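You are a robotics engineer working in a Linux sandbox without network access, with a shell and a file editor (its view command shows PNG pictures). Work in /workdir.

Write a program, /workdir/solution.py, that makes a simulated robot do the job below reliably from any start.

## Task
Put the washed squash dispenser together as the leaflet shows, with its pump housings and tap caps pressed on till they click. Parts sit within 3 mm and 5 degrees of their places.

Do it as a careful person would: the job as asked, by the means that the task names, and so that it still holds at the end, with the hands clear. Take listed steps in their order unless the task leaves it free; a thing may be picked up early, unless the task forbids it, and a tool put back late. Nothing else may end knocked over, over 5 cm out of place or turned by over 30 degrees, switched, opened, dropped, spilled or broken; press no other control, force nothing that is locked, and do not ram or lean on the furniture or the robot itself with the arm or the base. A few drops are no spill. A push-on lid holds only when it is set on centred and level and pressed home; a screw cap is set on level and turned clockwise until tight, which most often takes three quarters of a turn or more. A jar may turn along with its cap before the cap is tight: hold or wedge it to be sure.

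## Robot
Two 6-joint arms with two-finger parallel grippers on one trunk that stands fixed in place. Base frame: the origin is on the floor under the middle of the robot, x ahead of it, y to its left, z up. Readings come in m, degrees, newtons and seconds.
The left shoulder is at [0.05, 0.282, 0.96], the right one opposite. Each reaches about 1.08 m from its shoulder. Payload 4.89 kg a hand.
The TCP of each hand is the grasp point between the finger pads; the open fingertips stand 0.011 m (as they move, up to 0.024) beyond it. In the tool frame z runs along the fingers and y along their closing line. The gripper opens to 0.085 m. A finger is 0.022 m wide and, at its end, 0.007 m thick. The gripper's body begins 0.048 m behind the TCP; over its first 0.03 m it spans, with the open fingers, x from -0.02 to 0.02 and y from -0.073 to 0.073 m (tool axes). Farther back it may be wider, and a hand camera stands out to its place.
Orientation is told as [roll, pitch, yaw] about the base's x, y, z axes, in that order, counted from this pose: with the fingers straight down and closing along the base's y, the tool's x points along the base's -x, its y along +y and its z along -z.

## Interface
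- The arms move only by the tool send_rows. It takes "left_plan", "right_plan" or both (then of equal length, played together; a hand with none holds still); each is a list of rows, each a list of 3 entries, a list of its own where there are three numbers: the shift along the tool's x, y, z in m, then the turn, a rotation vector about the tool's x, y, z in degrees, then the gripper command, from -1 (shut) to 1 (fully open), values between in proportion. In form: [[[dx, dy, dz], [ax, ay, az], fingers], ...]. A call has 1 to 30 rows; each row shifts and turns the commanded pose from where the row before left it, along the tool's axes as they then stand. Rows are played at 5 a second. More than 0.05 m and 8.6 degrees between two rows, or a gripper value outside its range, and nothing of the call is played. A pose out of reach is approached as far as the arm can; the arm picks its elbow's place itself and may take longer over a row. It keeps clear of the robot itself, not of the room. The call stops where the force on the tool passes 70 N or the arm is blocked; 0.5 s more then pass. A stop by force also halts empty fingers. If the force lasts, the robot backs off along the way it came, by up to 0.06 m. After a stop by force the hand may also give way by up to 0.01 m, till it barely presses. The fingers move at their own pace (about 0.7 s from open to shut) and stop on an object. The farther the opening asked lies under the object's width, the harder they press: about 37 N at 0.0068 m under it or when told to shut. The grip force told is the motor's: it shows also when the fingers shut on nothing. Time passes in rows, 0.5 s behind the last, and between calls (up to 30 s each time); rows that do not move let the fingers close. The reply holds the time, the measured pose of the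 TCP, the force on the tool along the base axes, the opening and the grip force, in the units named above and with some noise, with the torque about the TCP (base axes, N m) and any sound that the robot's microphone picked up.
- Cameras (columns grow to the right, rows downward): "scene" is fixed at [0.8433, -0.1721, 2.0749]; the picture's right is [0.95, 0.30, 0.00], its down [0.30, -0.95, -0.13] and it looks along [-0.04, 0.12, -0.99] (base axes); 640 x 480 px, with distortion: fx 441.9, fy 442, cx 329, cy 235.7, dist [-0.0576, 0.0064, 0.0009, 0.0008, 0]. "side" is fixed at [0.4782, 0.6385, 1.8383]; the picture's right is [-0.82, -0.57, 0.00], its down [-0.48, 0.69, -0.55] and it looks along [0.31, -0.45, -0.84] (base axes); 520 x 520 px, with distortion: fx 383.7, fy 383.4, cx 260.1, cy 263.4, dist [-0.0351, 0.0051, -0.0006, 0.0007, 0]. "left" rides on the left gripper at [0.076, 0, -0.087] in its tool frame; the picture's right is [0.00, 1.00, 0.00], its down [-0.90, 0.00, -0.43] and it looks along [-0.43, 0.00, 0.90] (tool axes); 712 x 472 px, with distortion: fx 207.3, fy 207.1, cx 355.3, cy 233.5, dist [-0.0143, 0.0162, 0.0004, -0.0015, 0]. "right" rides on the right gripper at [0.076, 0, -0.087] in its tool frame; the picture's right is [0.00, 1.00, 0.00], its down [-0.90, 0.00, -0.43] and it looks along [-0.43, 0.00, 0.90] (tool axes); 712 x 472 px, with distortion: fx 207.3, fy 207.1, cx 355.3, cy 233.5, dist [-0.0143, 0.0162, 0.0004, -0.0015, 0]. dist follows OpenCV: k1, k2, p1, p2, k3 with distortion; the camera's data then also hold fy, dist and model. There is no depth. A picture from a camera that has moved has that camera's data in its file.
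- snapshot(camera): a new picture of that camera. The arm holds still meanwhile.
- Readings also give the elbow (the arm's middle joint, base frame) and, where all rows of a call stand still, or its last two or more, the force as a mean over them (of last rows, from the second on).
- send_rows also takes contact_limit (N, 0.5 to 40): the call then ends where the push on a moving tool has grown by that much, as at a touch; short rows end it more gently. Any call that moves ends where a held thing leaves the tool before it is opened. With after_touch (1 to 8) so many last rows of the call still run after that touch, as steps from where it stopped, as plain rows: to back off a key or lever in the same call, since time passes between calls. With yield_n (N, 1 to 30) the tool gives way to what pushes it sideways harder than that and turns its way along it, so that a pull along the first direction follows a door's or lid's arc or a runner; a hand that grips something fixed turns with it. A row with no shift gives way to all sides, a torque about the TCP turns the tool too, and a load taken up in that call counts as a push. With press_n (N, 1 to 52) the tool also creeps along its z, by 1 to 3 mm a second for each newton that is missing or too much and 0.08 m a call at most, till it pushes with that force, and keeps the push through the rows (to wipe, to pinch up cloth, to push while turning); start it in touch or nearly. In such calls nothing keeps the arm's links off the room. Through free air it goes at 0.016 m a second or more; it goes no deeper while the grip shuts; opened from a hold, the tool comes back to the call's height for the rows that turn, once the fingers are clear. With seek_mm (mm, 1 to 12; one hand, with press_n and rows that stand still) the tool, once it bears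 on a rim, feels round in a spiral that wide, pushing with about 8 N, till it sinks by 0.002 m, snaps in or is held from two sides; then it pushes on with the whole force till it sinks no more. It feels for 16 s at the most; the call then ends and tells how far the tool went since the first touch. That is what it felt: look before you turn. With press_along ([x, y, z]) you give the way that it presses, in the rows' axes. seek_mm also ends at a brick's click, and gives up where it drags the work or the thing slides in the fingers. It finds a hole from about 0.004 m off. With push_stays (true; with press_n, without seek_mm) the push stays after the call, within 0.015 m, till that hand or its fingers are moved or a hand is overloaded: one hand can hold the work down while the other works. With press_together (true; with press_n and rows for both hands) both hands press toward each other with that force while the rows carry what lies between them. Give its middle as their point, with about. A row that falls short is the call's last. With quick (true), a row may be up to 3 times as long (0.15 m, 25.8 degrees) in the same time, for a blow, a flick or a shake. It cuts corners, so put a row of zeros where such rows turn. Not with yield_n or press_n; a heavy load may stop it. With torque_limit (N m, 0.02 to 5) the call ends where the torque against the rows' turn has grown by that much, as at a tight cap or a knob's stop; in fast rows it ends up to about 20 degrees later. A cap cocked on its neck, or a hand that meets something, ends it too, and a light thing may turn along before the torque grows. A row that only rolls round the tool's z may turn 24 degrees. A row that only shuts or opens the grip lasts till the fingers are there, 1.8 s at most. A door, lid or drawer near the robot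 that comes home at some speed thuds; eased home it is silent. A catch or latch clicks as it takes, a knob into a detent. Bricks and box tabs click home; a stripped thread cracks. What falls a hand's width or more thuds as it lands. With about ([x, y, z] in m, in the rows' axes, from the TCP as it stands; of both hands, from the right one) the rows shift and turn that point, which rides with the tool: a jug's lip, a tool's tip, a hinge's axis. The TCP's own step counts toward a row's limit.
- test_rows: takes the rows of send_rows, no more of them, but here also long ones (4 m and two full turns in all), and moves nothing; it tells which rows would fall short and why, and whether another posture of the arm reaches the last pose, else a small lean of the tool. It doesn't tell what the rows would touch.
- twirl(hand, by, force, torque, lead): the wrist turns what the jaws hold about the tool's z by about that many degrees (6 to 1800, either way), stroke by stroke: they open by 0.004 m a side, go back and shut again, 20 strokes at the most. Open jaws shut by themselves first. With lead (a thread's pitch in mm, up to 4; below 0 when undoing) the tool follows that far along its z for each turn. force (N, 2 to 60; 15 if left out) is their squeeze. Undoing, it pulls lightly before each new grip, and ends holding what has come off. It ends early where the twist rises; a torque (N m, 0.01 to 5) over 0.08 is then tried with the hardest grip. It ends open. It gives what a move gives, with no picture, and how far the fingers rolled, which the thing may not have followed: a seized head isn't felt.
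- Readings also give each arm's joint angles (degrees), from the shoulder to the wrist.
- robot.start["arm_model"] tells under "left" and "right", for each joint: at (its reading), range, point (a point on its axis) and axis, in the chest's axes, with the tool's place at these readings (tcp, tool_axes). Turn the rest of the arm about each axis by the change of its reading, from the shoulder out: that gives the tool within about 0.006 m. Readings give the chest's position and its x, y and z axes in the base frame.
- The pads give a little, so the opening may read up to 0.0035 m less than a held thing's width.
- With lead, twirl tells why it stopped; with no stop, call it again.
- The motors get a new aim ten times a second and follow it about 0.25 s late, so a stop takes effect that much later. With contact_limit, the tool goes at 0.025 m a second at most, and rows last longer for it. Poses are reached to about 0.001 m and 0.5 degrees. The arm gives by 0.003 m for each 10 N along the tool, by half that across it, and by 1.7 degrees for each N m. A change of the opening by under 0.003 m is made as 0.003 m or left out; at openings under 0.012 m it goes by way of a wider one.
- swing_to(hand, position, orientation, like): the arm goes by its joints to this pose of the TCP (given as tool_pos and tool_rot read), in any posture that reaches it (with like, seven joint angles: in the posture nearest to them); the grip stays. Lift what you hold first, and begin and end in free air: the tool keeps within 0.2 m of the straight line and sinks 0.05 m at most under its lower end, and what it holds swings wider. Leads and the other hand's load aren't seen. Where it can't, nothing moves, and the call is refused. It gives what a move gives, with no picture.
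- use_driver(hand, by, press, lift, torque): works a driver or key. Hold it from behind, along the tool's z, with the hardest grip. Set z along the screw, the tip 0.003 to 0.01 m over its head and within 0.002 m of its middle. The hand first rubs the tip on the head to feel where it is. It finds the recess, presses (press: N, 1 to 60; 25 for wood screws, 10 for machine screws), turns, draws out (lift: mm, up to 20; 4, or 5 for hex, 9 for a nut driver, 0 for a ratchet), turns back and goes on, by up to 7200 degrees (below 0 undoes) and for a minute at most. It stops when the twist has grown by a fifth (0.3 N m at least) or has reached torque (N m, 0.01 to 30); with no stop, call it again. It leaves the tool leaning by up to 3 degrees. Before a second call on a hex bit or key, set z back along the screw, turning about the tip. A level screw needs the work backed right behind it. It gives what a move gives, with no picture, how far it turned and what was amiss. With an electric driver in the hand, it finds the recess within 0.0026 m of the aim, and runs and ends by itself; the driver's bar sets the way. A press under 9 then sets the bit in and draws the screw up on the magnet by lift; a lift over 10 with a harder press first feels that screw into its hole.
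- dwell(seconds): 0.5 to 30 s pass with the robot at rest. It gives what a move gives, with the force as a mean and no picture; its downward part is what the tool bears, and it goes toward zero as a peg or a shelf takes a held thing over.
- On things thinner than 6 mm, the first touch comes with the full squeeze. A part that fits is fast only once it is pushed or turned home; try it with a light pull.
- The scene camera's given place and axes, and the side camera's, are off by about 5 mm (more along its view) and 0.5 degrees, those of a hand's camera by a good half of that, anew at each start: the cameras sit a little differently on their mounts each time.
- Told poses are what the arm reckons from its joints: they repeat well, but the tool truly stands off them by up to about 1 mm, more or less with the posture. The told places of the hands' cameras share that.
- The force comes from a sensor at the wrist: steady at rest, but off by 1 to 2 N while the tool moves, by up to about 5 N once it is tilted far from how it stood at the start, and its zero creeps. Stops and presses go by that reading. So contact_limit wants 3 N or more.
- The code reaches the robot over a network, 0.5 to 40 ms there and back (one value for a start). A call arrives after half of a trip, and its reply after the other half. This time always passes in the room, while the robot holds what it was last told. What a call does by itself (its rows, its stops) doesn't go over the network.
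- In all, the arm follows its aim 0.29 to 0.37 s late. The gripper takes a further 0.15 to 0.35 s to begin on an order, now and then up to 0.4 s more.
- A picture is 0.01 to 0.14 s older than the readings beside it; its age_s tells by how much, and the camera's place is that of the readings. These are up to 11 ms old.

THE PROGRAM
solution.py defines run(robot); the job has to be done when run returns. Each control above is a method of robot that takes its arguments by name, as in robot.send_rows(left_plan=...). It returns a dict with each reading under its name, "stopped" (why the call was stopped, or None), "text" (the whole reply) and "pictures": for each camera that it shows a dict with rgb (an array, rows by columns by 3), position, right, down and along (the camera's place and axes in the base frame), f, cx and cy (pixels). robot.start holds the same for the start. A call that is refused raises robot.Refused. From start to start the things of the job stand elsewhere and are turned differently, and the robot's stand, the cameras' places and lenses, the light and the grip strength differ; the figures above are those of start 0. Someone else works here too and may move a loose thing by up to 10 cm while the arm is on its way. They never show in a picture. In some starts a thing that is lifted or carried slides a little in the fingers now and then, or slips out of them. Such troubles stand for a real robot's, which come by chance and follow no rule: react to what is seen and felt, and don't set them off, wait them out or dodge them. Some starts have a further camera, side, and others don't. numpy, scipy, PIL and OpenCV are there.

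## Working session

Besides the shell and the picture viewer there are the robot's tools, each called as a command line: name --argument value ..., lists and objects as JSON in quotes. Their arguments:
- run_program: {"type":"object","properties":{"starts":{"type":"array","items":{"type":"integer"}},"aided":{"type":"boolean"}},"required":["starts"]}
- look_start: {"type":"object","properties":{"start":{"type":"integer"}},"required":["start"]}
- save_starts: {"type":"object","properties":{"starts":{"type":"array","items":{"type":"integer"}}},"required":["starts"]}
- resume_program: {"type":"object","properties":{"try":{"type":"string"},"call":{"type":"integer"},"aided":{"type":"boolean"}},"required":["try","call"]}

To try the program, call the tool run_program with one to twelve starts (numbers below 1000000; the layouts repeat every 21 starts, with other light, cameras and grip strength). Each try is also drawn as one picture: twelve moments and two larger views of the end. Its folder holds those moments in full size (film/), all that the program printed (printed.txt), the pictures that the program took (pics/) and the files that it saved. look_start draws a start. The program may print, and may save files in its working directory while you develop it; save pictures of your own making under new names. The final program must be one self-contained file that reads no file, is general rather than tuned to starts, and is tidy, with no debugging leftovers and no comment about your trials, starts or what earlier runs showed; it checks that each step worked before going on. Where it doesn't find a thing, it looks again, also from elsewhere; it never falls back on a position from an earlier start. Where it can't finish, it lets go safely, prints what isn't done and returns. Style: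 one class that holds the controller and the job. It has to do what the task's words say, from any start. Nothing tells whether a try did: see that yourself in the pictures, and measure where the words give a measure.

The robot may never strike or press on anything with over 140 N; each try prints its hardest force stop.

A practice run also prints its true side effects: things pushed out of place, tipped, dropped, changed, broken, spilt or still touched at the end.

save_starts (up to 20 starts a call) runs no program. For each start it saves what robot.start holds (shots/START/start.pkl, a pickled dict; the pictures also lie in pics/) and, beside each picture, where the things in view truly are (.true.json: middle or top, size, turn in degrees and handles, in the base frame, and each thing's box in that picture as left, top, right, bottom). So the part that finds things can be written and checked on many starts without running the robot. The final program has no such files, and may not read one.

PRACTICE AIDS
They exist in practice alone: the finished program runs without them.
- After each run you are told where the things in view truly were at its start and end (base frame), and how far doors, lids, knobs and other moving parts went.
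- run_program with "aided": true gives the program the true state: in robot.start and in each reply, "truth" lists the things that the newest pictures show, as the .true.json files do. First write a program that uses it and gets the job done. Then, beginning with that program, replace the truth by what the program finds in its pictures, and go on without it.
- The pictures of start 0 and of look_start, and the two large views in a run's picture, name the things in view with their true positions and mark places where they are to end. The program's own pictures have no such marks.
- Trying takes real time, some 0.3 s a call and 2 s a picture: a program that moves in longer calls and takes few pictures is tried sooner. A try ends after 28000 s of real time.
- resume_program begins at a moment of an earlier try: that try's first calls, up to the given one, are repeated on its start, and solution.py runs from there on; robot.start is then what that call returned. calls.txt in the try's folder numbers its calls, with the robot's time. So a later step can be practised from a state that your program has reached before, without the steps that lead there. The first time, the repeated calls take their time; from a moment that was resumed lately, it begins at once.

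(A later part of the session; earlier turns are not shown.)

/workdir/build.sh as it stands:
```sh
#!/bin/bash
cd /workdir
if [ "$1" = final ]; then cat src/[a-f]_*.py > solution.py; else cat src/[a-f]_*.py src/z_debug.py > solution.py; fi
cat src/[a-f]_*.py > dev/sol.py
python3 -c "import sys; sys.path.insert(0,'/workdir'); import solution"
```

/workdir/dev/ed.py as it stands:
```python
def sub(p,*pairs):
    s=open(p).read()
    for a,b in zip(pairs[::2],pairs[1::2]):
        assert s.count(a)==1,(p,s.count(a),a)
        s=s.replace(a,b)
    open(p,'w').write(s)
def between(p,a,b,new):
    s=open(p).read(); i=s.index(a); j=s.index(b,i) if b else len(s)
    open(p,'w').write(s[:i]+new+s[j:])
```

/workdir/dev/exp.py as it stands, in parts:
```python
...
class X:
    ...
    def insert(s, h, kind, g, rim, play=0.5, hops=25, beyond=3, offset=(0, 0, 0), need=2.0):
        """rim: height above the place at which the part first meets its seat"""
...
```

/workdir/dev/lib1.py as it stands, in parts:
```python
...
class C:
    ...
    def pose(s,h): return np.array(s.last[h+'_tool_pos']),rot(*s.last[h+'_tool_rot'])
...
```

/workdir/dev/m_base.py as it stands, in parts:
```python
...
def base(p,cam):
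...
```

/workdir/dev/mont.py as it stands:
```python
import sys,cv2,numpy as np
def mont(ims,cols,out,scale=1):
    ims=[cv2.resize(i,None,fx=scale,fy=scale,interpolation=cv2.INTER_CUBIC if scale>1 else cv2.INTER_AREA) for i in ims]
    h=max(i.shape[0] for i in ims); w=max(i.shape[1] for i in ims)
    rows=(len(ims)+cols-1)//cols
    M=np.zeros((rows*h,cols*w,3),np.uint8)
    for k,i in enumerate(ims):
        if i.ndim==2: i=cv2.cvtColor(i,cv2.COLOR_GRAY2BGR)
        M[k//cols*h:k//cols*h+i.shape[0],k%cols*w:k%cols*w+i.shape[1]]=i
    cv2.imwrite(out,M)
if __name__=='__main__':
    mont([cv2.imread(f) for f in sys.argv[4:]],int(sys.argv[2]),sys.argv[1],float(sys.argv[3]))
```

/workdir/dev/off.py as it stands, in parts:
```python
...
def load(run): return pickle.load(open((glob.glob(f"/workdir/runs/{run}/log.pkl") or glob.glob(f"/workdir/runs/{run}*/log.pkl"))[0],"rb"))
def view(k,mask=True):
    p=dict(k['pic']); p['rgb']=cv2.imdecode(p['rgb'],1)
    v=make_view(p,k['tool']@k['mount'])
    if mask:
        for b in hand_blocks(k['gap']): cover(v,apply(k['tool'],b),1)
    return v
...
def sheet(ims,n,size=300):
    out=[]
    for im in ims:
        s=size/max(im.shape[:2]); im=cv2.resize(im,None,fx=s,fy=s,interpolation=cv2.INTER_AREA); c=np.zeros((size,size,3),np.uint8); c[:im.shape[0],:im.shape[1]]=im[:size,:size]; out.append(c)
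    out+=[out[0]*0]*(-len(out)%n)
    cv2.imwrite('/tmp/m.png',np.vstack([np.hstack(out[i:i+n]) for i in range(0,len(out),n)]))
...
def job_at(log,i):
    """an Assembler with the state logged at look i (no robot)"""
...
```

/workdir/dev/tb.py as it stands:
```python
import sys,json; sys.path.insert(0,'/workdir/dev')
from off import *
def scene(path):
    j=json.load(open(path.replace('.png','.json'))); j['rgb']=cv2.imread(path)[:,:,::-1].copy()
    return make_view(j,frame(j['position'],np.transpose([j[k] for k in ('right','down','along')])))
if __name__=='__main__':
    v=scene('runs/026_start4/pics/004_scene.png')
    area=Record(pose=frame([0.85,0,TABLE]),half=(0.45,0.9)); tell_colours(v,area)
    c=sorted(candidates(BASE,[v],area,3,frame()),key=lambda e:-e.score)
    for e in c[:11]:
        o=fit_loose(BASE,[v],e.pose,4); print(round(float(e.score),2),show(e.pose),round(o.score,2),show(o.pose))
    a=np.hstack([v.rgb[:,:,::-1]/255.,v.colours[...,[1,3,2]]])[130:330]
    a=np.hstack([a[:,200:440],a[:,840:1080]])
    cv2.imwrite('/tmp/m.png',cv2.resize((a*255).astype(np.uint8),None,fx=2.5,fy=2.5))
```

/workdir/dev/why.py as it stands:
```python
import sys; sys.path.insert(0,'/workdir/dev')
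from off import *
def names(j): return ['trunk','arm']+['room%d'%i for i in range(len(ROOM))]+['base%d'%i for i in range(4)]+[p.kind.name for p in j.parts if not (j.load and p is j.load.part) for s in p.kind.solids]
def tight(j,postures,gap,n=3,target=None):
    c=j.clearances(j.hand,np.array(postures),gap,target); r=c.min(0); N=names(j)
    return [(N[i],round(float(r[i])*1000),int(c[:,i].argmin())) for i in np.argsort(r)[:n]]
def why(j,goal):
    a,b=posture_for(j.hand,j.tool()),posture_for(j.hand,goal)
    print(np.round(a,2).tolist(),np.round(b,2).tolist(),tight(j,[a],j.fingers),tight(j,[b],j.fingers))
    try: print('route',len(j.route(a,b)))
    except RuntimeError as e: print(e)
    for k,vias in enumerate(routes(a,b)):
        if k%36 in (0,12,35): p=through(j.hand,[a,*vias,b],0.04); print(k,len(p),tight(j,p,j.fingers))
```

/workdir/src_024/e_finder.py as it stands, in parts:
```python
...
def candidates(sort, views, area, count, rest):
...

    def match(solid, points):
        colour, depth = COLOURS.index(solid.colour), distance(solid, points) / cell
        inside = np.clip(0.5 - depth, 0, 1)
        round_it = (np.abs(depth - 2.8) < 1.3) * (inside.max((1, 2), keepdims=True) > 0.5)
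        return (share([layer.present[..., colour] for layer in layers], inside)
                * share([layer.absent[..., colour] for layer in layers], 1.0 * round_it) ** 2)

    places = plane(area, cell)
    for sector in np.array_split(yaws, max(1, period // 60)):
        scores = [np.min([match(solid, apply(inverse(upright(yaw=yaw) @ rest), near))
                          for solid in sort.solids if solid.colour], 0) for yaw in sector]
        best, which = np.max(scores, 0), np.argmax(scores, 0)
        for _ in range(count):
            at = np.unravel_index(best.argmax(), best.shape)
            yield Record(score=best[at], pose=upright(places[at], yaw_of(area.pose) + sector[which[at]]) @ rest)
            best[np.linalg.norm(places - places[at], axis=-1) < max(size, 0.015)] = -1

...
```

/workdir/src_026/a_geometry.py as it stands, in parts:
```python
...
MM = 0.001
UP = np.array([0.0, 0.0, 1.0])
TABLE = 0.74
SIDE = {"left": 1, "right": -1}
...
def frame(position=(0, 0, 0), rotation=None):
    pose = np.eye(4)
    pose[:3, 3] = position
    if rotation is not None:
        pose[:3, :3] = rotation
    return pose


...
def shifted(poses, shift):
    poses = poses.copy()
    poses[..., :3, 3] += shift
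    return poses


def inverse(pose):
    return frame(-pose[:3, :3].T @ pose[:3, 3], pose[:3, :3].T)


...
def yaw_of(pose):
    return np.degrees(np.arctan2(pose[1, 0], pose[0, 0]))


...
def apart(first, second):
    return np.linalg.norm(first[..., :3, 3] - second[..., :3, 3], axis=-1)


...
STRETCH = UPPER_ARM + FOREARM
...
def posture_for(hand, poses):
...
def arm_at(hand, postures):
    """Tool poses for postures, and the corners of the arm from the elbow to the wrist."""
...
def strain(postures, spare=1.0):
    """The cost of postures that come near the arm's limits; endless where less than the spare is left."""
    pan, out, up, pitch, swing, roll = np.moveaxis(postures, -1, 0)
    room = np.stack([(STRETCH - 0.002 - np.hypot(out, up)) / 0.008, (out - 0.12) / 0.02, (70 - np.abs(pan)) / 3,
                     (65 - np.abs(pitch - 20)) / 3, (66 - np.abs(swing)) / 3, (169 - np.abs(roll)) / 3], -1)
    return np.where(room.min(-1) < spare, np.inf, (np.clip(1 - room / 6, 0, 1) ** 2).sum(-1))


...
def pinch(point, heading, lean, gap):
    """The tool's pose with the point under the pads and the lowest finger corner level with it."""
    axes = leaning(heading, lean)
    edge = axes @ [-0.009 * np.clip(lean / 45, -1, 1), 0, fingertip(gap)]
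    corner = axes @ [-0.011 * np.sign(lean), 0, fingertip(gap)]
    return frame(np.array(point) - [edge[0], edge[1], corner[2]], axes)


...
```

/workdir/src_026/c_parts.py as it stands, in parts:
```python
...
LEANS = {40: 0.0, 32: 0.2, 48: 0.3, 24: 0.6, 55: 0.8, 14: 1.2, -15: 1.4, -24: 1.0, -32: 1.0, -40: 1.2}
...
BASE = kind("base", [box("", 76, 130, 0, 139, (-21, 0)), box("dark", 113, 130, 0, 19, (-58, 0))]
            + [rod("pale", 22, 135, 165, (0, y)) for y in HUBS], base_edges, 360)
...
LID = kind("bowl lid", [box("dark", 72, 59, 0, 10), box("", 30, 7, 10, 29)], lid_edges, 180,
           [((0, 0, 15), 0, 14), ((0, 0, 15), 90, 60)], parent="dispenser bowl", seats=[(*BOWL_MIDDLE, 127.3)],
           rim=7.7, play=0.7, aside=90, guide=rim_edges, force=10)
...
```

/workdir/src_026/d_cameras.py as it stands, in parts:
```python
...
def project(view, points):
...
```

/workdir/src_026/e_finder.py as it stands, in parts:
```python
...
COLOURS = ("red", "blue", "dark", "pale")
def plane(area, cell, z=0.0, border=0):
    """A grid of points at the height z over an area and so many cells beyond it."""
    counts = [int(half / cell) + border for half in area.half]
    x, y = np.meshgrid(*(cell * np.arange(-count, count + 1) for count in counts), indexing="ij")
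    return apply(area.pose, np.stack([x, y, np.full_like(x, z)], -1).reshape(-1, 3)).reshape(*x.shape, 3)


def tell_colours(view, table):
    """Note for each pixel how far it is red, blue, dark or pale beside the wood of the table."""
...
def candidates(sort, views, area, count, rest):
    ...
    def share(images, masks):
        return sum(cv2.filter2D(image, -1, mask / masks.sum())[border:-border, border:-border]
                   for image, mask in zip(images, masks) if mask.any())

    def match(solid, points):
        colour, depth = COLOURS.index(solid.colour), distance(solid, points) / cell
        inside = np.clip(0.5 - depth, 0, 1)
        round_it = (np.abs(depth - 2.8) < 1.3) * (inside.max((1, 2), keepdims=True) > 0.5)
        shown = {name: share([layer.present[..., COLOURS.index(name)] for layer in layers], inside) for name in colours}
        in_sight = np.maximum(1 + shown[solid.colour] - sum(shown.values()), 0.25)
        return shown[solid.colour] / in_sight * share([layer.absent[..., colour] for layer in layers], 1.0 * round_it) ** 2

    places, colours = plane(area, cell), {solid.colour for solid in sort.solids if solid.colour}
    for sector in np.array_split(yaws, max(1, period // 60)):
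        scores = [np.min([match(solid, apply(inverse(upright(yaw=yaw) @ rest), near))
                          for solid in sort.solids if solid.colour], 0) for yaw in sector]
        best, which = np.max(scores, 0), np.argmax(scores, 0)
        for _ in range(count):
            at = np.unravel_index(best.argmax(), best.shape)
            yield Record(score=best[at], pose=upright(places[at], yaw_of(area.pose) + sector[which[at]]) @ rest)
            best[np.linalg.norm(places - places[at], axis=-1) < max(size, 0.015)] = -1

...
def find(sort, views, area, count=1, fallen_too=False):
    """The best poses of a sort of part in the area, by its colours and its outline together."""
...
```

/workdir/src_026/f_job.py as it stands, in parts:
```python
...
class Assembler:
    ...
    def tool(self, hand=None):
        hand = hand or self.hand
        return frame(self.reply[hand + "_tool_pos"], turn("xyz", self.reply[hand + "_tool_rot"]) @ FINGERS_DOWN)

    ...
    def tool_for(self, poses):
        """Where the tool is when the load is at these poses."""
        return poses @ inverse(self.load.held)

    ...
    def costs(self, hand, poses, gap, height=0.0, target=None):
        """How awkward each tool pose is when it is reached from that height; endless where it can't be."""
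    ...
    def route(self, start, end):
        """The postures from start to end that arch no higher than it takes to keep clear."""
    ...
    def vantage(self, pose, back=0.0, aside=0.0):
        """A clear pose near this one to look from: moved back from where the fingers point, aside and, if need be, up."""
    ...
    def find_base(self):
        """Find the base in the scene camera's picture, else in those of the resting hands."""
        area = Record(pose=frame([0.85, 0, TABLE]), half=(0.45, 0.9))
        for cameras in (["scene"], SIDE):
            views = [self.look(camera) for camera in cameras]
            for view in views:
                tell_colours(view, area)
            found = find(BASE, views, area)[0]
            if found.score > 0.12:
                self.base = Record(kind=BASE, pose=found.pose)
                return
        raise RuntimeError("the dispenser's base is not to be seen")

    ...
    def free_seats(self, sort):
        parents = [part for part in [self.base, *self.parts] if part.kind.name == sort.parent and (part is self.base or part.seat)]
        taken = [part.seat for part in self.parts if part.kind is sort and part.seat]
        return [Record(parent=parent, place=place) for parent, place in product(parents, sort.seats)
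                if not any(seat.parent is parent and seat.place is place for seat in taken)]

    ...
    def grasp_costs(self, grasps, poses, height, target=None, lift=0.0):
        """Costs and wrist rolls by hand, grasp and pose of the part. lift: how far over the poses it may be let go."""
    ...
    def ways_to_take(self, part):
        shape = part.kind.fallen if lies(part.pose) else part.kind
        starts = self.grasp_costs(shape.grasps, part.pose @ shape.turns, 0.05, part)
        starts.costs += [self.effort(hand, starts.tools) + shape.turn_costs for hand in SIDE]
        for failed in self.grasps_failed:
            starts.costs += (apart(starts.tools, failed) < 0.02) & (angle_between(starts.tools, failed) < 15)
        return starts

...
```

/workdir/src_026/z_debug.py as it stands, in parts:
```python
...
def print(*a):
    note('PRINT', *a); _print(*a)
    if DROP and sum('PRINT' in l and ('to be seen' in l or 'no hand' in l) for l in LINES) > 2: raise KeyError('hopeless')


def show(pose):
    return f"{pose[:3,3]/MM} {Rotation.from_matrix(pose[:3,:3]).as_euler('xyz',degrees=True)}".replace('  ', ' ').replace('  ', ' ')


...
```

View /tmp/m.png

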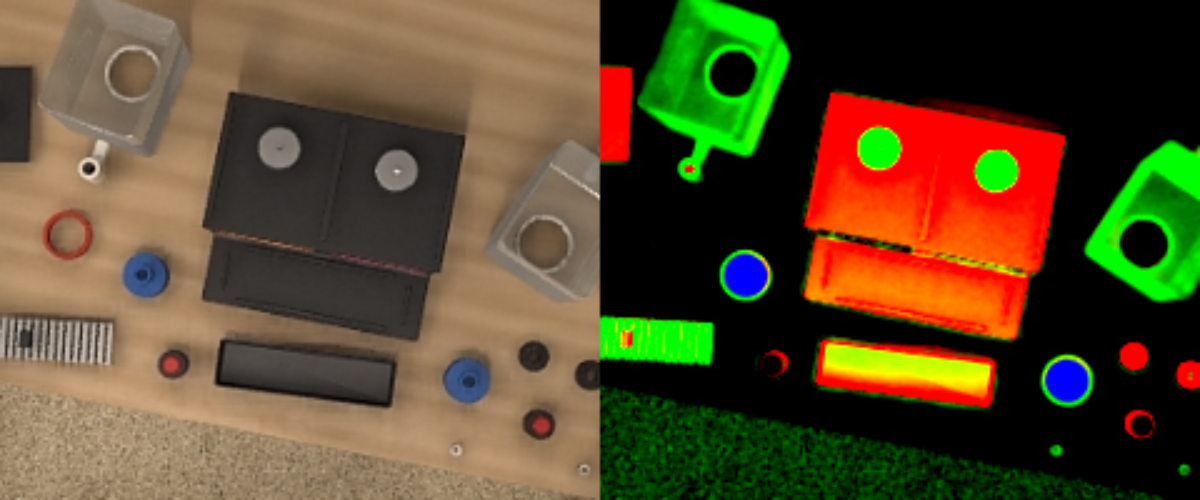

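```bash
cd /workdir && python3 - <<'EOF'
import sys; sys.path.insert(0,'dev')
from ed import *
sub('src/e_finder.py',
'''        shown = {name: share([layer.present[..., COLOURS.index(name)] for layer in layers], inside) for name in colours}
''','''        hiding = {other.colour for other in sort.solids if other.colour and other.centre[2] >= solid.centre[2]}
        shown = {name: share([layer.present[..., COLOURS.index(name)] for layer in layers], inside) for name in hiding}
''',
'''    places, colours = plane(area, cell), {solid.colour for solid in sort.solids if solid.colour}
''','''    places = plane(area, cell)
''')
EOF
./build.sh; cat > /tmp/t.py <<'EOF'
import sys; sys.path.insert(0,'/workdir/dev')
from tb import *
area=Record(pose=frame([0.85,0,TABLE]),half=(0.45,0.9))
for p in sorted(glob.glob('runs/02[456]*/pics/00[1-6]_scene.png')+glob.glob('shots/*/pics/*scene.png')):
    v=scene(p); tell_colours(v,area); f=find(BASE,[v],area,2)
    print(p.split('/')[1][-8:],*[f"{e.score:.2f}@{e.pose[0,3]/MM:.0f},{e.pose[1,3]/MM:.0f},{yaw_of(e.pose):.0f}" for e in f[:1]],f"({f[1].score:.2f})" if f[1:] else '',end=' | ')
EOF
time python3 /tmp/t.py; echo; sed -n '646,650p' runs/026_start18/calls.txt | cut -c1-400; python3 -c "import mujoco" ; python3 -c "import pybullet"
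```

```text
_start10 0.43@889,2,-0 (0.08) | _start11 0.47@902,5,0 (0.09) | _start12 0.50@903,0,0 (0.08) | _start13 0.44@892,55,0 (0.09) | _start15 0.48@893,-5,0 (0.05) | _start16 0.49@917,-57,1 (0.11) | _start17 0.49@900,-1,0 (0.12) | _start18 0.46@897,-48,-0 (0.11) | 4_start6 0.47@892,0,-0 (0.11) | 4_start7 0.45@907,2,-0 (0.07) | 4_start8 0.50@905,54,-0 (0.12) | 4_start9 0.47@898,6,-0 (0.08) | _start11 0.47@902,5,0 (0.10) | _start13 0.44@892,55,0 (0.09) | _start18 0.46@897,-48,-0 (0.11) | 5_start7 0.45@907,2,-0 (0.08) | _start10 0.43@889,2,-0 (0.08) | _start11 0.47@902,5,0 (0.10) | _start13 0.44@892,55,0 (0.09) | _start14 0.48@748,-516,-45 (0.07) | _start15 0.48@893,-5,0 (0.05) | _start18 0.46@897,-48,-0 (0.10) | _start19 0.46@897,56,-0 (0.12) | 6_start2 0.49@905,111,-0 (0.09) | 6_start3 0.45@905,3,-0 (0.10) | 6_start4 0.41@899,-1,-0 (0.16) | 6_start7 0.45@907,2,-0 (0.07) | 6_start9 0.47@898,6,-0 (0.09) | 0 0.65@954,-0,0 (0.13) | 1 0.38@898,9,0 (0.12) | 10 0.44@889,2,-0 (0.09) | 11 0.50@902,5,0 (0.08) | 12 0.51@903,0,0 (0.11) | 13 0.47@892,55,0 (0.11) | 14 0.49@748,-516,-45 (0.08) | 15 0.50@893,-5,0 (0.09) | 16 0.52@917,-57,1 (0.11) | 17 0.51@900,-1,0 (0.10) | 18 0.48@897,-48,-0 (0.10) | 19 0.48@897,56,-0 (0.11) | 2 0.50@905,111,-0 (0.08) | 3 0.46@905,3,-0 (0.12) | 4 0.45@899,-1,-0 (0.16) | 5 0.52@905,-41,0 (0.09) | 6 0.49@892,-0,-0 (0.09) | 7 0.45@907,2,-0 (0.08) | 8 0.40@905,54,-0 (0.12) | 9 0.49@898,6,-0 (0.10) | 
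646 1102.9 s send_rows
647 1102.9 s snapshot
648 1107.0 s send_rows
649 1108.1 s send_rows
650 1109.3 s send_rows
real	8m2.442s
user	8m9.093s
sys	0m0.746s
Traceback (most recent call last):
  File "<string>", line 1, in <module>
    import pybullet
ModuleNotFoundError: No module named 'pybullet'
```

```bash
cd /workdir && python3 -c "import mujoco; print(mujoco.__version__)"; python3 - <<'EOF'
import sys; sys.path.insert(0,'/workdir/dev')
from ed import *
sub('src/f_job.py','if found.score > 0.12:\n                self.base','if found.score > 0.25:\n                self.base')
from off import *
# where the load was when it slipped in a carry
for run,i,row in (('026_start9',60,16),('026_start10',42,28),('026_start15',165,12),('026_start15',175,13),('026_start18',120,18),('026_start3',9,24),('026_start3',19,29),('026_start19',33,11),('026_start19',127,26)):
    log=load(run); j=job_at(log,i); sort=j.load.part.kind
    seats=j.free_seats(sort)
    import re
    txt=open(f'runs/{run}/notes.txt').read().split(f'look {i} ')[0]
    to=np.array(re.findall(r'to \[([^\]]*)\]',txt)[-1].split(),float)*MM
    ends=[(apart(j.tool_for(e),frame(to)),k,e) for k,e in enumerate(e for s in seats for e in s.parent.pose@s.place@sort.turns)]
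    end=min(ends)[2]
    goal=j.vantage(j.tool_for(shifted(end,sort.above*UP)),0.045,sort.aside)
    path=arm_at(j.hand,j.route(posture_for(j.hand,j.tool()),posture_for(j.hand,goal)))[0]@j.load.held
    P=(inverse(j.base.pose)@path)[:,:3,3]/MM
    print(run,sort.name,len(P),'rows; start',P[0].round(),'slip',P[max(0,min(len(P)-1,row-3))].round(),'top',P[:,2].max().round(),'end',P[-1].round())
EOF
```

```text
3.10.0
026_start9 impeller 33 rows; start [-177. -470.   67.] slip [ -80. -269.  182.] top 300.0 end [-50.  41. 200.]
026_start10 pump bush 26 rows; start [ -60. -452.   67.] slip [-54. -66. 200.] top 300.0 end [-54. -66. 200.]
026_start15 bowl lid 35 rows; start [  -8. -281.   72.] slip [  -8. -281.  279.] top 349.0 end [-67. 154. 297.]
026_start15 bowl lid 25 rows; start [  -7. -281.   72.] slip [  -9. -260.  286.] top 367.0 end [-65. -26. 317.]
026_start18 tap cap 20 rows; start [-155. -485.   50.] slip [-159. -143.  182.] top 209.0 end [-180.  -76.  209.]
026_start3 drip pan 22 rows; start [-257.  -21.   64.] slip [-177.  -30.   47.] top 98.0 end [-177.  -30.   47.]
026_start3 drip pan 34 rows; start [-230.  -47.   48.] slip [-199.  -21.  121.] top 147.0 end [-177.  -30.   47.]
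026_start19 pump bush 19 rows; start [-306.  -16.   50.] slip [-162.  -69.  156.] top 250.0 end [ -32. -107.  200.]
026_start19 bowl lid 47 rows; start [  37. -463.   65.] slip [ -35. -202.  344.] top 527.0 end [-21. -63. 297.]
```

```bash
cd /workdir && python3 - <<'EOF'
import sys; sys.path.insert(0,'/workdir/dev')
from off import *
def crop(run,i,point,half=70,s=2.2):
    log=load(run); v=view(log[i]); p=project(v,np.array(point)*MM).astype(int)
    x0,y0=np.clip(p-half,0,[712-2*half,472-2*half]); im=v.rgb[y0:y0+2*half,x0:x0+2*half,::-1]
    return (255*(im/255.)**0.6).astype(np.uint8)
ims=[crop('026_start19',136,[826,-172,756],130),crop('026_start19',145,[826,-172,756],130),crop('026_start19',154,[826,-176,756],130)]
for run,pt in (('026_start9',[804,-262,746]),('026_start10',[826,-237,746])):
    log=load(run); idx=[i for i,k in enumerate(log) if 'survey' in k['tag']][-24:]
    d=sorted(idx,key=lambda i:np.linalg.norm(view(log[i]).pose[:3,3]-np.array(pt)*MM))
    ims.append(crop(run,d[0],pt,70))
log=load('026_start11'); i=[i for i,k in enumerate(log) if 'sits' in k['tag']][2]
ims.append(crop('026_start11',i,[768,0,770],200))
sheet(ims,3,420)
EOF
```

```text
(no output)
```

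View /tmp/m.png

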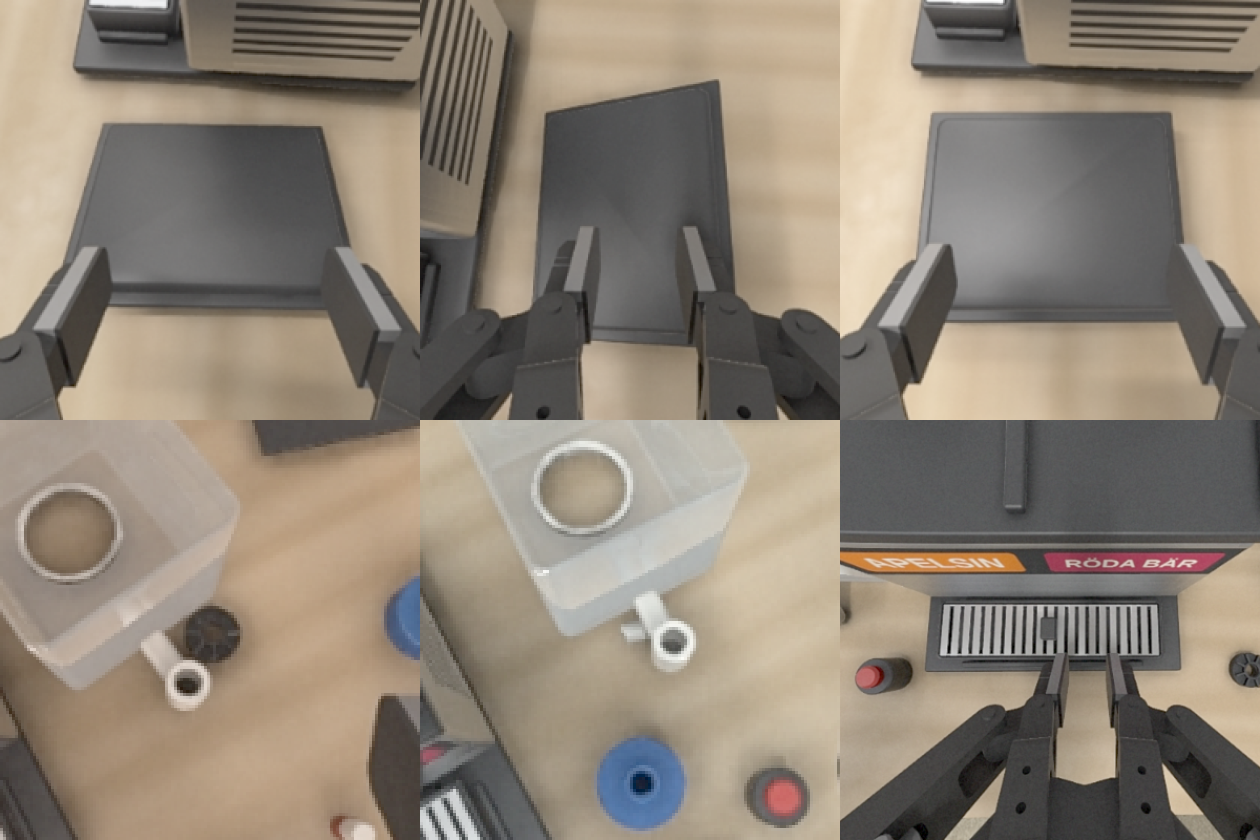

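```bash
cd /workdir && ./build.sh && python3 - <<'EOF'
import sys; sys.path.insert(0,'/workdir/dev')
from why import *
log=load('026_start14'); j=job_at(log,len(log)-9)
print([ (n,s) for n,p,s in log[-9]['parts'] if not s])
i=[i for i,k in enumerate(log) if 'sits' in k['tag']][-1]; j=job_at(log,i)
part=[p for p in j.parts if p.kind is LID and not p.seat][0]; print(show(part.pose), show(inverse(j.base.pose)@part.pose))
st=j.ways_to_take(part); print('starts',st.costs.reshape(2,2,10,-1).min(-1))
for seat in j.free_seats(LID):
    e=j.grasp_costs(LID.grasps, seat.parent.pose@seat.place@LID.turns, LID.above, lift=0.004); print('ends',e.costs.reshape(2,2,10,-1).min(-1))
for h in SIDE:
    P=posture_for(h,st.tools); span=np.hypot(P[...,1],P[...,2]); k=np.unravel_index(span.argmin(),span.shape); print(h,span.min(),STRETCH,k,P[k])
    print(np.round(span.min(-1)*1000).reshape(2,10))
EOF
grep "bowl lid" runs/018_start14/notes.txt runs/026_start14/notes.txt| grep "==" | cut -c1-200 | head
```

```text
[]
[1058.5 -264.5  739. ] [ -0.   -0.  101.5] [ 35.5 410.8  -1. ] [ -0.   -0.  146.6]
starts [[[inf inf inf inf inf inf inf inf inf inf]
  [inf inf inf inf inf inf inf inf inf inf]]

 [[inf inf inf inf inf inf inf inf inf inf]
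  [inf inf inf inf inf inf inf inf inf inf]]]
ends [[[inf inf inf inf inf inf inf inf inf inf]
  [inf inf inf inf inf inf inf inf inf inf]]

 [[0.3 0.5 0.6 0.9 1.1 1.5 1.7 1.3 1.3 1.5]
  [0.1 0.3 0.4 0.7 1.4 1.3 1.5 1.1 1.1 1.5]]]
left 0.983942814005325 0.817 (np.int64(4), np.int64(1)) [ -19.2    1.    -0.1   36.2  -44.7 -136.1]
[[ 999. 1015.  989. 1034.  984. 1061. 1058. 1034. 1015.  999.]
 [1011. 1023. 1004. 1039. 1003. 1064. 1061. 1039. 1023. 1011.]]
right 0.7437708879490883 0.817 (np.int64(14), np.int64(1)) [ -1.5   0.7  -0.1  54.3  10.6 172.5]
[[907. 905. 911. 903. 915. 902. 902. 903. 905. 907.]
 [764. 783. 750. 807. 744. 844. 840. 807. 783. 764.]]
runs/026_start14/notes.txt:== #677 t=1103 bowl lid right cost 1.3 lean 40 w60 from [ 467.7 -792.8  775.3] roll -92 to [ 687.  -556.1 1038.9] roll -50  0.1s
runs/026_start14/notes.txt:== #679 t=1108 bowl lid right cost 1.1 lean 40 w60 from [ 467.7 -792.7  775.7] roll -92 to [ 687.  -556.1 1038.9] roll -50  0.1s
```

```bash
cd /workdir && python3 - <<'EOF'
import sys; sys.path.insert(0,'/workdir/dev')
from why import *
np.set_printoptions(precision=3)
log=load('026_start14')
i=[i for i,k in enumerate(log) if 'sits' in k['tag']][-1]; j=job_at(log,i)
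part=[p for p in j.parts if p.kind is LID and not p.seat][0]
st=j.ways_to_take(part); P=posture_for('right',st.tools); j.hand='right'
for g,lean in zip(range(10,20),LEANS):
    for t in range(2):
        if np.hypot(*P[g,t,1:3])<0.815: print(lean,t,P[g,t],strain(P[g,t]),tight(j,[P[g,t]],0.076,3,part))
import pickle
print(pickle.load(open('shots/14/start.pkl','rb'))['arm_model']['right'])
EOF
```

```text
40 1 [ -0.738   0.761  -0.062  39.349   7.858 170.533] inf [('dispenser bowl', -95, 0), ('base0', -43, 0), ('tap cap', -38, 0)]
32 1 [ -0.333   0.782  -0.031  31.446   6.261 169.888] inf [('dispenser bowl', -80, 0), ('tap cap', -24, 0), ('tap cap', -22, 0)]
48 1 [ -1.132   0.744  -0.097  47.297   9.385 171.442] inf [('dispenser bowl', -84, 0), ('base0', -78, 0), ('tap cap', -42, 0)]
24 1 [  0.075   0.807  -0.003  23.574   4.638 169.501] inf [('dispenser bowl', -71, 0), ('tap cap', -12, 0), ('tap cap', -11, 0)]
55 1 [ -1.461   0.733  -0.128  54.298  10.622 172.455] inf [('base0', -93, 0), ('dispenser bowl', -56, 0), ('dispenser bowl', -40, 0)]
-24 0 [  0.075   0.807  -0.003  23.574   4.638 -10.499] inf [('dispenser bowl', -71, 0), ('tap cap', -12, 0), ('tap cap', -11, 0)]
-32 0 [ -0.333   0.782  -0.031  31.446   6.261 -10.112] 0.10933181501225595 [('dispenser bowl', -80, 0), ('tap cap', -24, 0), ('tap cap', -22, 0)]
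-40 0 [-0.738  0.761 -0.062 39.349  7.858 -9.467] 0.0 [('dispenser bowl', -95, 0), ('base0', -43, 0), ('tap cap', -38, 0)]
{'at': [-88.48, 1.64, 0.0, 87.75, 89.38, 89.96, -88.44], 'range': [[-170.0, 170.0], [-95.0, 112.0], [0.0, 0.0], [2.0, 164.0], [-66.0, 273.0], [-170.0, 170.0], [-175.0, 175.0]], 'point': [[0.06, -0.42, 0.0], [0.198, -0.4164, 0.0], [0.198, -0.4164, 0.0], [0.0673, -0.432, 0.4248], [0.0777, -0.8238, 0.429], [0.2046, -0.8204, 0.429], [0.2074, -0.9204, 0.329]], 'axis': [[0.0, 0.0, 1.0], [0.9996, 0.0265, 0.0], [0.0, 0.0, 0.0], [0.9996, 0.0265, 0.0], [-0.9996, -0.0265, 0.0], [-0.0265, 0.9997, 0.0001], [0.0008, 0.0001, -1.0]], 'slides': [False, False, False, False, False, False, False], 'tcp': [0.2075, -0.9204, 0.187], 'tool_axes': [[-1.0, 0.0008, -0.0008], [0.0008, 1.0, 0.0001], [0.0008, 0.0001, -1.0]]}
```

```bash
cd /workdir && cat > /tmp/t.py <<'EOF'
import sys; sys.path.insert(0,'/workdir/dev')
from why import *
np.set_printoptions(precision=3)
log=load('026_start14')
S=[i for i,k in enumerate(log) if 'sits' in k['tag']]
for i in (S[-1],S[23],S[1]):
  j=job_at(log,i); j.hand='right'; print('seated',sum(p.seat is not None for p in j.parts))
  part=[p for p in j.parts if p.kind is LID and p.pose[0,3]>1][0]
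  for off in (0,-0.02,-0.05):
    out=[]
    for h in range(-70,61,10):
        best=None
        for lean in (24,32,40,48,55,62):
            t=pinch(part.pose[:3,3]+[off,0,0.015],h,lean,0.014); P=posture_for('right',t); span=np.hypot(*P[1:3])
            if span<0.812:
                c=tight(j,[P],0.03,1,part)[0]
                if best is None or c[1]>best[0]: best=(c[1],lean,c[0][:9],round(span*1000),round(P[5]))
        if best: out.append((h,)+best)
    print(' ',off,out)
EOF
python3 /tmp/t.py
```

```text
seated 19
  0 [(-40, 12, 55, 'bowl lid', 808, -145), (-30, 5, 62, 'room0', 791, -159), (-20, -22, 62, 'base0', 770, -166), (-10, -47, 62, 'dispenser', 753, -173), (0, -59, 24, 'dispenser', 807, -179), (10, -68, 24, 'dispenser', 805, 171), (20, -78, 24, 'dispenser', 807, 161), (30, -89, 24, 'dispenser', 811, 150), (40, -85, 48, 'dispenser', 766, 144), (50, -81, 48, 'dispenser', 782, 133), (60, -81, 40, 'dispenser', 811, 118)]
  -0.02 [(-50, 15, 48, 'room0', 812, -130), (-40, 15, 55, 'room0', 789, -145), (-30, 5, 62, 'room0', 772, -159), (-20, -16, 62, 'dispenser', 751, -166), (-10, -49, 24, 'dispenser', 791, -168), (0, -63, 24, 'dispenser', 787, -179), (10, -74, 24, 'dispenser', 785, 171), (20, -83, 24, 'dispenser', 786, 161), (30, -82, 48, 'dispenser', 734, 155), (40, -73, 48, 'dispenser', 746, 144), (50, -77, 48, 'dispenser', 761, 133), (60, -77, 48, 'dispenser', 781, 119)]
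  -0.05 [(-60, 16, 40, 'room0', 810, -115), (-50, 16, 40, 'room0', 787, -127), (-40, 15, 55, 'room0', 761, -144), (-30, 5, 62, 'room0', 743, -158), (-20, -17, 62, 'base0', 722, -166), (-10, -41, 62, 'base0', 705, -173), (0, -56, 32, 'dispenser', 732, -179), (10, -72, 32, 'dispenser', 730, 171), (20, -72, 48, 'base0', 698, 164), (30, -68, 48, 'base0', 704, 155), (40, -70, 48, 'dispenser', 715, 144), (50, -76, 24, 'dispenser', 778, 129), (60, -74, 24, 'dispenser', 791, 118)]
seated 12
  0 [(-40, 13, 48, 'dispenser', 809, -142), (-30, 9, 32, 'dispenser', 810, -149), (-20, 4, 32, 'dispenser', 797, -159), (-10, 15, 24, 'room0', 811, -169), (0, 12, 24, 'pump hous', 807, -179), (10, 1, 24, 'pump hous', 805, 171), (20, -12, 24, 'spray tub', 807, 161), (30, -23, 24, 'spray tub', 811, 150), (40, -56, 32, 'spray tub', 796, 140), (50, -51, 48, 'base0', 782, 133), (60, -37, 48, 'base0', 802, 120)]
  -0.02 [(-50, 15, 48, 'room0', 812, -130), (-40, 16, 32, 'room0', 806, -138), (-30, 16, 32, 'room0', 790, -148), (-20, 15, 24, 'room0', 799, -158), (-10, 15, 24, 'room0', 791, -168), (0, 15, 24, 'room0', 787, -179), (10, 1, 24, 'spray tub', 785, 171), (20, -14, 24, 'spray tub', 786, 161), (30, -27, 24, 'spray tub', 791, 150), (40, -39, 24, 'spray tub', 798, 140), (50, -42, 40, 'pump hous', 772, 130), (60, -35, 40, 'pump hous', 791, 118)]
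  -0.05 [(-60, 16, 40, 'room0', 810, -115), (-50, 16, 32, 'room0', 795, -126), (-40, 16, 32, 'room0', 777, -137), (-30, 16, 32, 'room0', 761, -148), (-20, 15, 24, 'room0', 769, -158), (-10, 14, 24, 'dispenser', 762, -168), (0, 10, 24, 'pump hous', 757, -179), (10, -3, 24, 'pump hous', 755, 171), (20, -12, 24, 'pump hous', 756, 161), (30, -19, 24, 'spray tub', 761, 150), (40, -32, 24, 'spray tub', 768, 140), (50, -40, 32, 'pump hous', 758, 129), (60, -43, 40, 'pump hous', 761, 118)]
seated 1
  0 [(-40, 13, 48, 'dispenser', 809, -142), (-30, 9, 32, 'dispenser', 810, -149), (-20, 3, 32, 'dispenser', 798, -159), (-10, 15, 24, 'room0', 811, -169), (0, 15, 24, 'room0', 807, -179), (10, 15, 24, 'room0', 805, 171), (20, 14, 24, 'room3', 807, 161), (30, 7, 24, 'room3', 811, 150), (40, -20, 32, 'room3', 796, 140), (50, -19, 32, 'room3', 809, 129), (60, -22, 40, 'room3', 812, 118)]
  -0.02 [(-40, 15, 32, 'room0', 806, -138), (-30, 15, 24, 'room0', 809, -148), (-20, 15, 24, 'room0', 799, -158), (-10, 15, 24, 'room0', 792, -168), (0, 15, 24, 'room0', 787, -179), (10, 15, 24, 'room0', 785, 171), (20, 8, 24, 'dispenser', 787, 161), (30, 3, 24, 'dispenser', 791, 150), (40, 1, 24, 'dispenser', 798, 140), (50, 2, 24, 'dispenser', 809, 129), (60, -10, 32, 'dispenser', 805, 118)]
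  -0.05 [(-60, 15, 40, 'room0', 810, -115), (-50, 15, 24, 'room0', 806, -126), (-40, 15, 24, 'room0', 792, -137), (-30, 15, 24, 'room0', 779, -148), (-20, 15, 24, 'room0', 769, -158), (-10, 14, 24, 'dispenser', 762, -168), (0, 13, 24, 'dispenser', 757, -179), (10, 10, 24, 'dispenser', 755, 171), (20, -3, 24, 'dispenser', 757, 161), (30, -17, 24, 'dispenser', 761, 150), (40, -19, 24, 'dispenser', 768, 140), (50, -19, 24, 'dispenser', 778, 129), (60, -18, 24, 'dispenser', 791, 118)]
```

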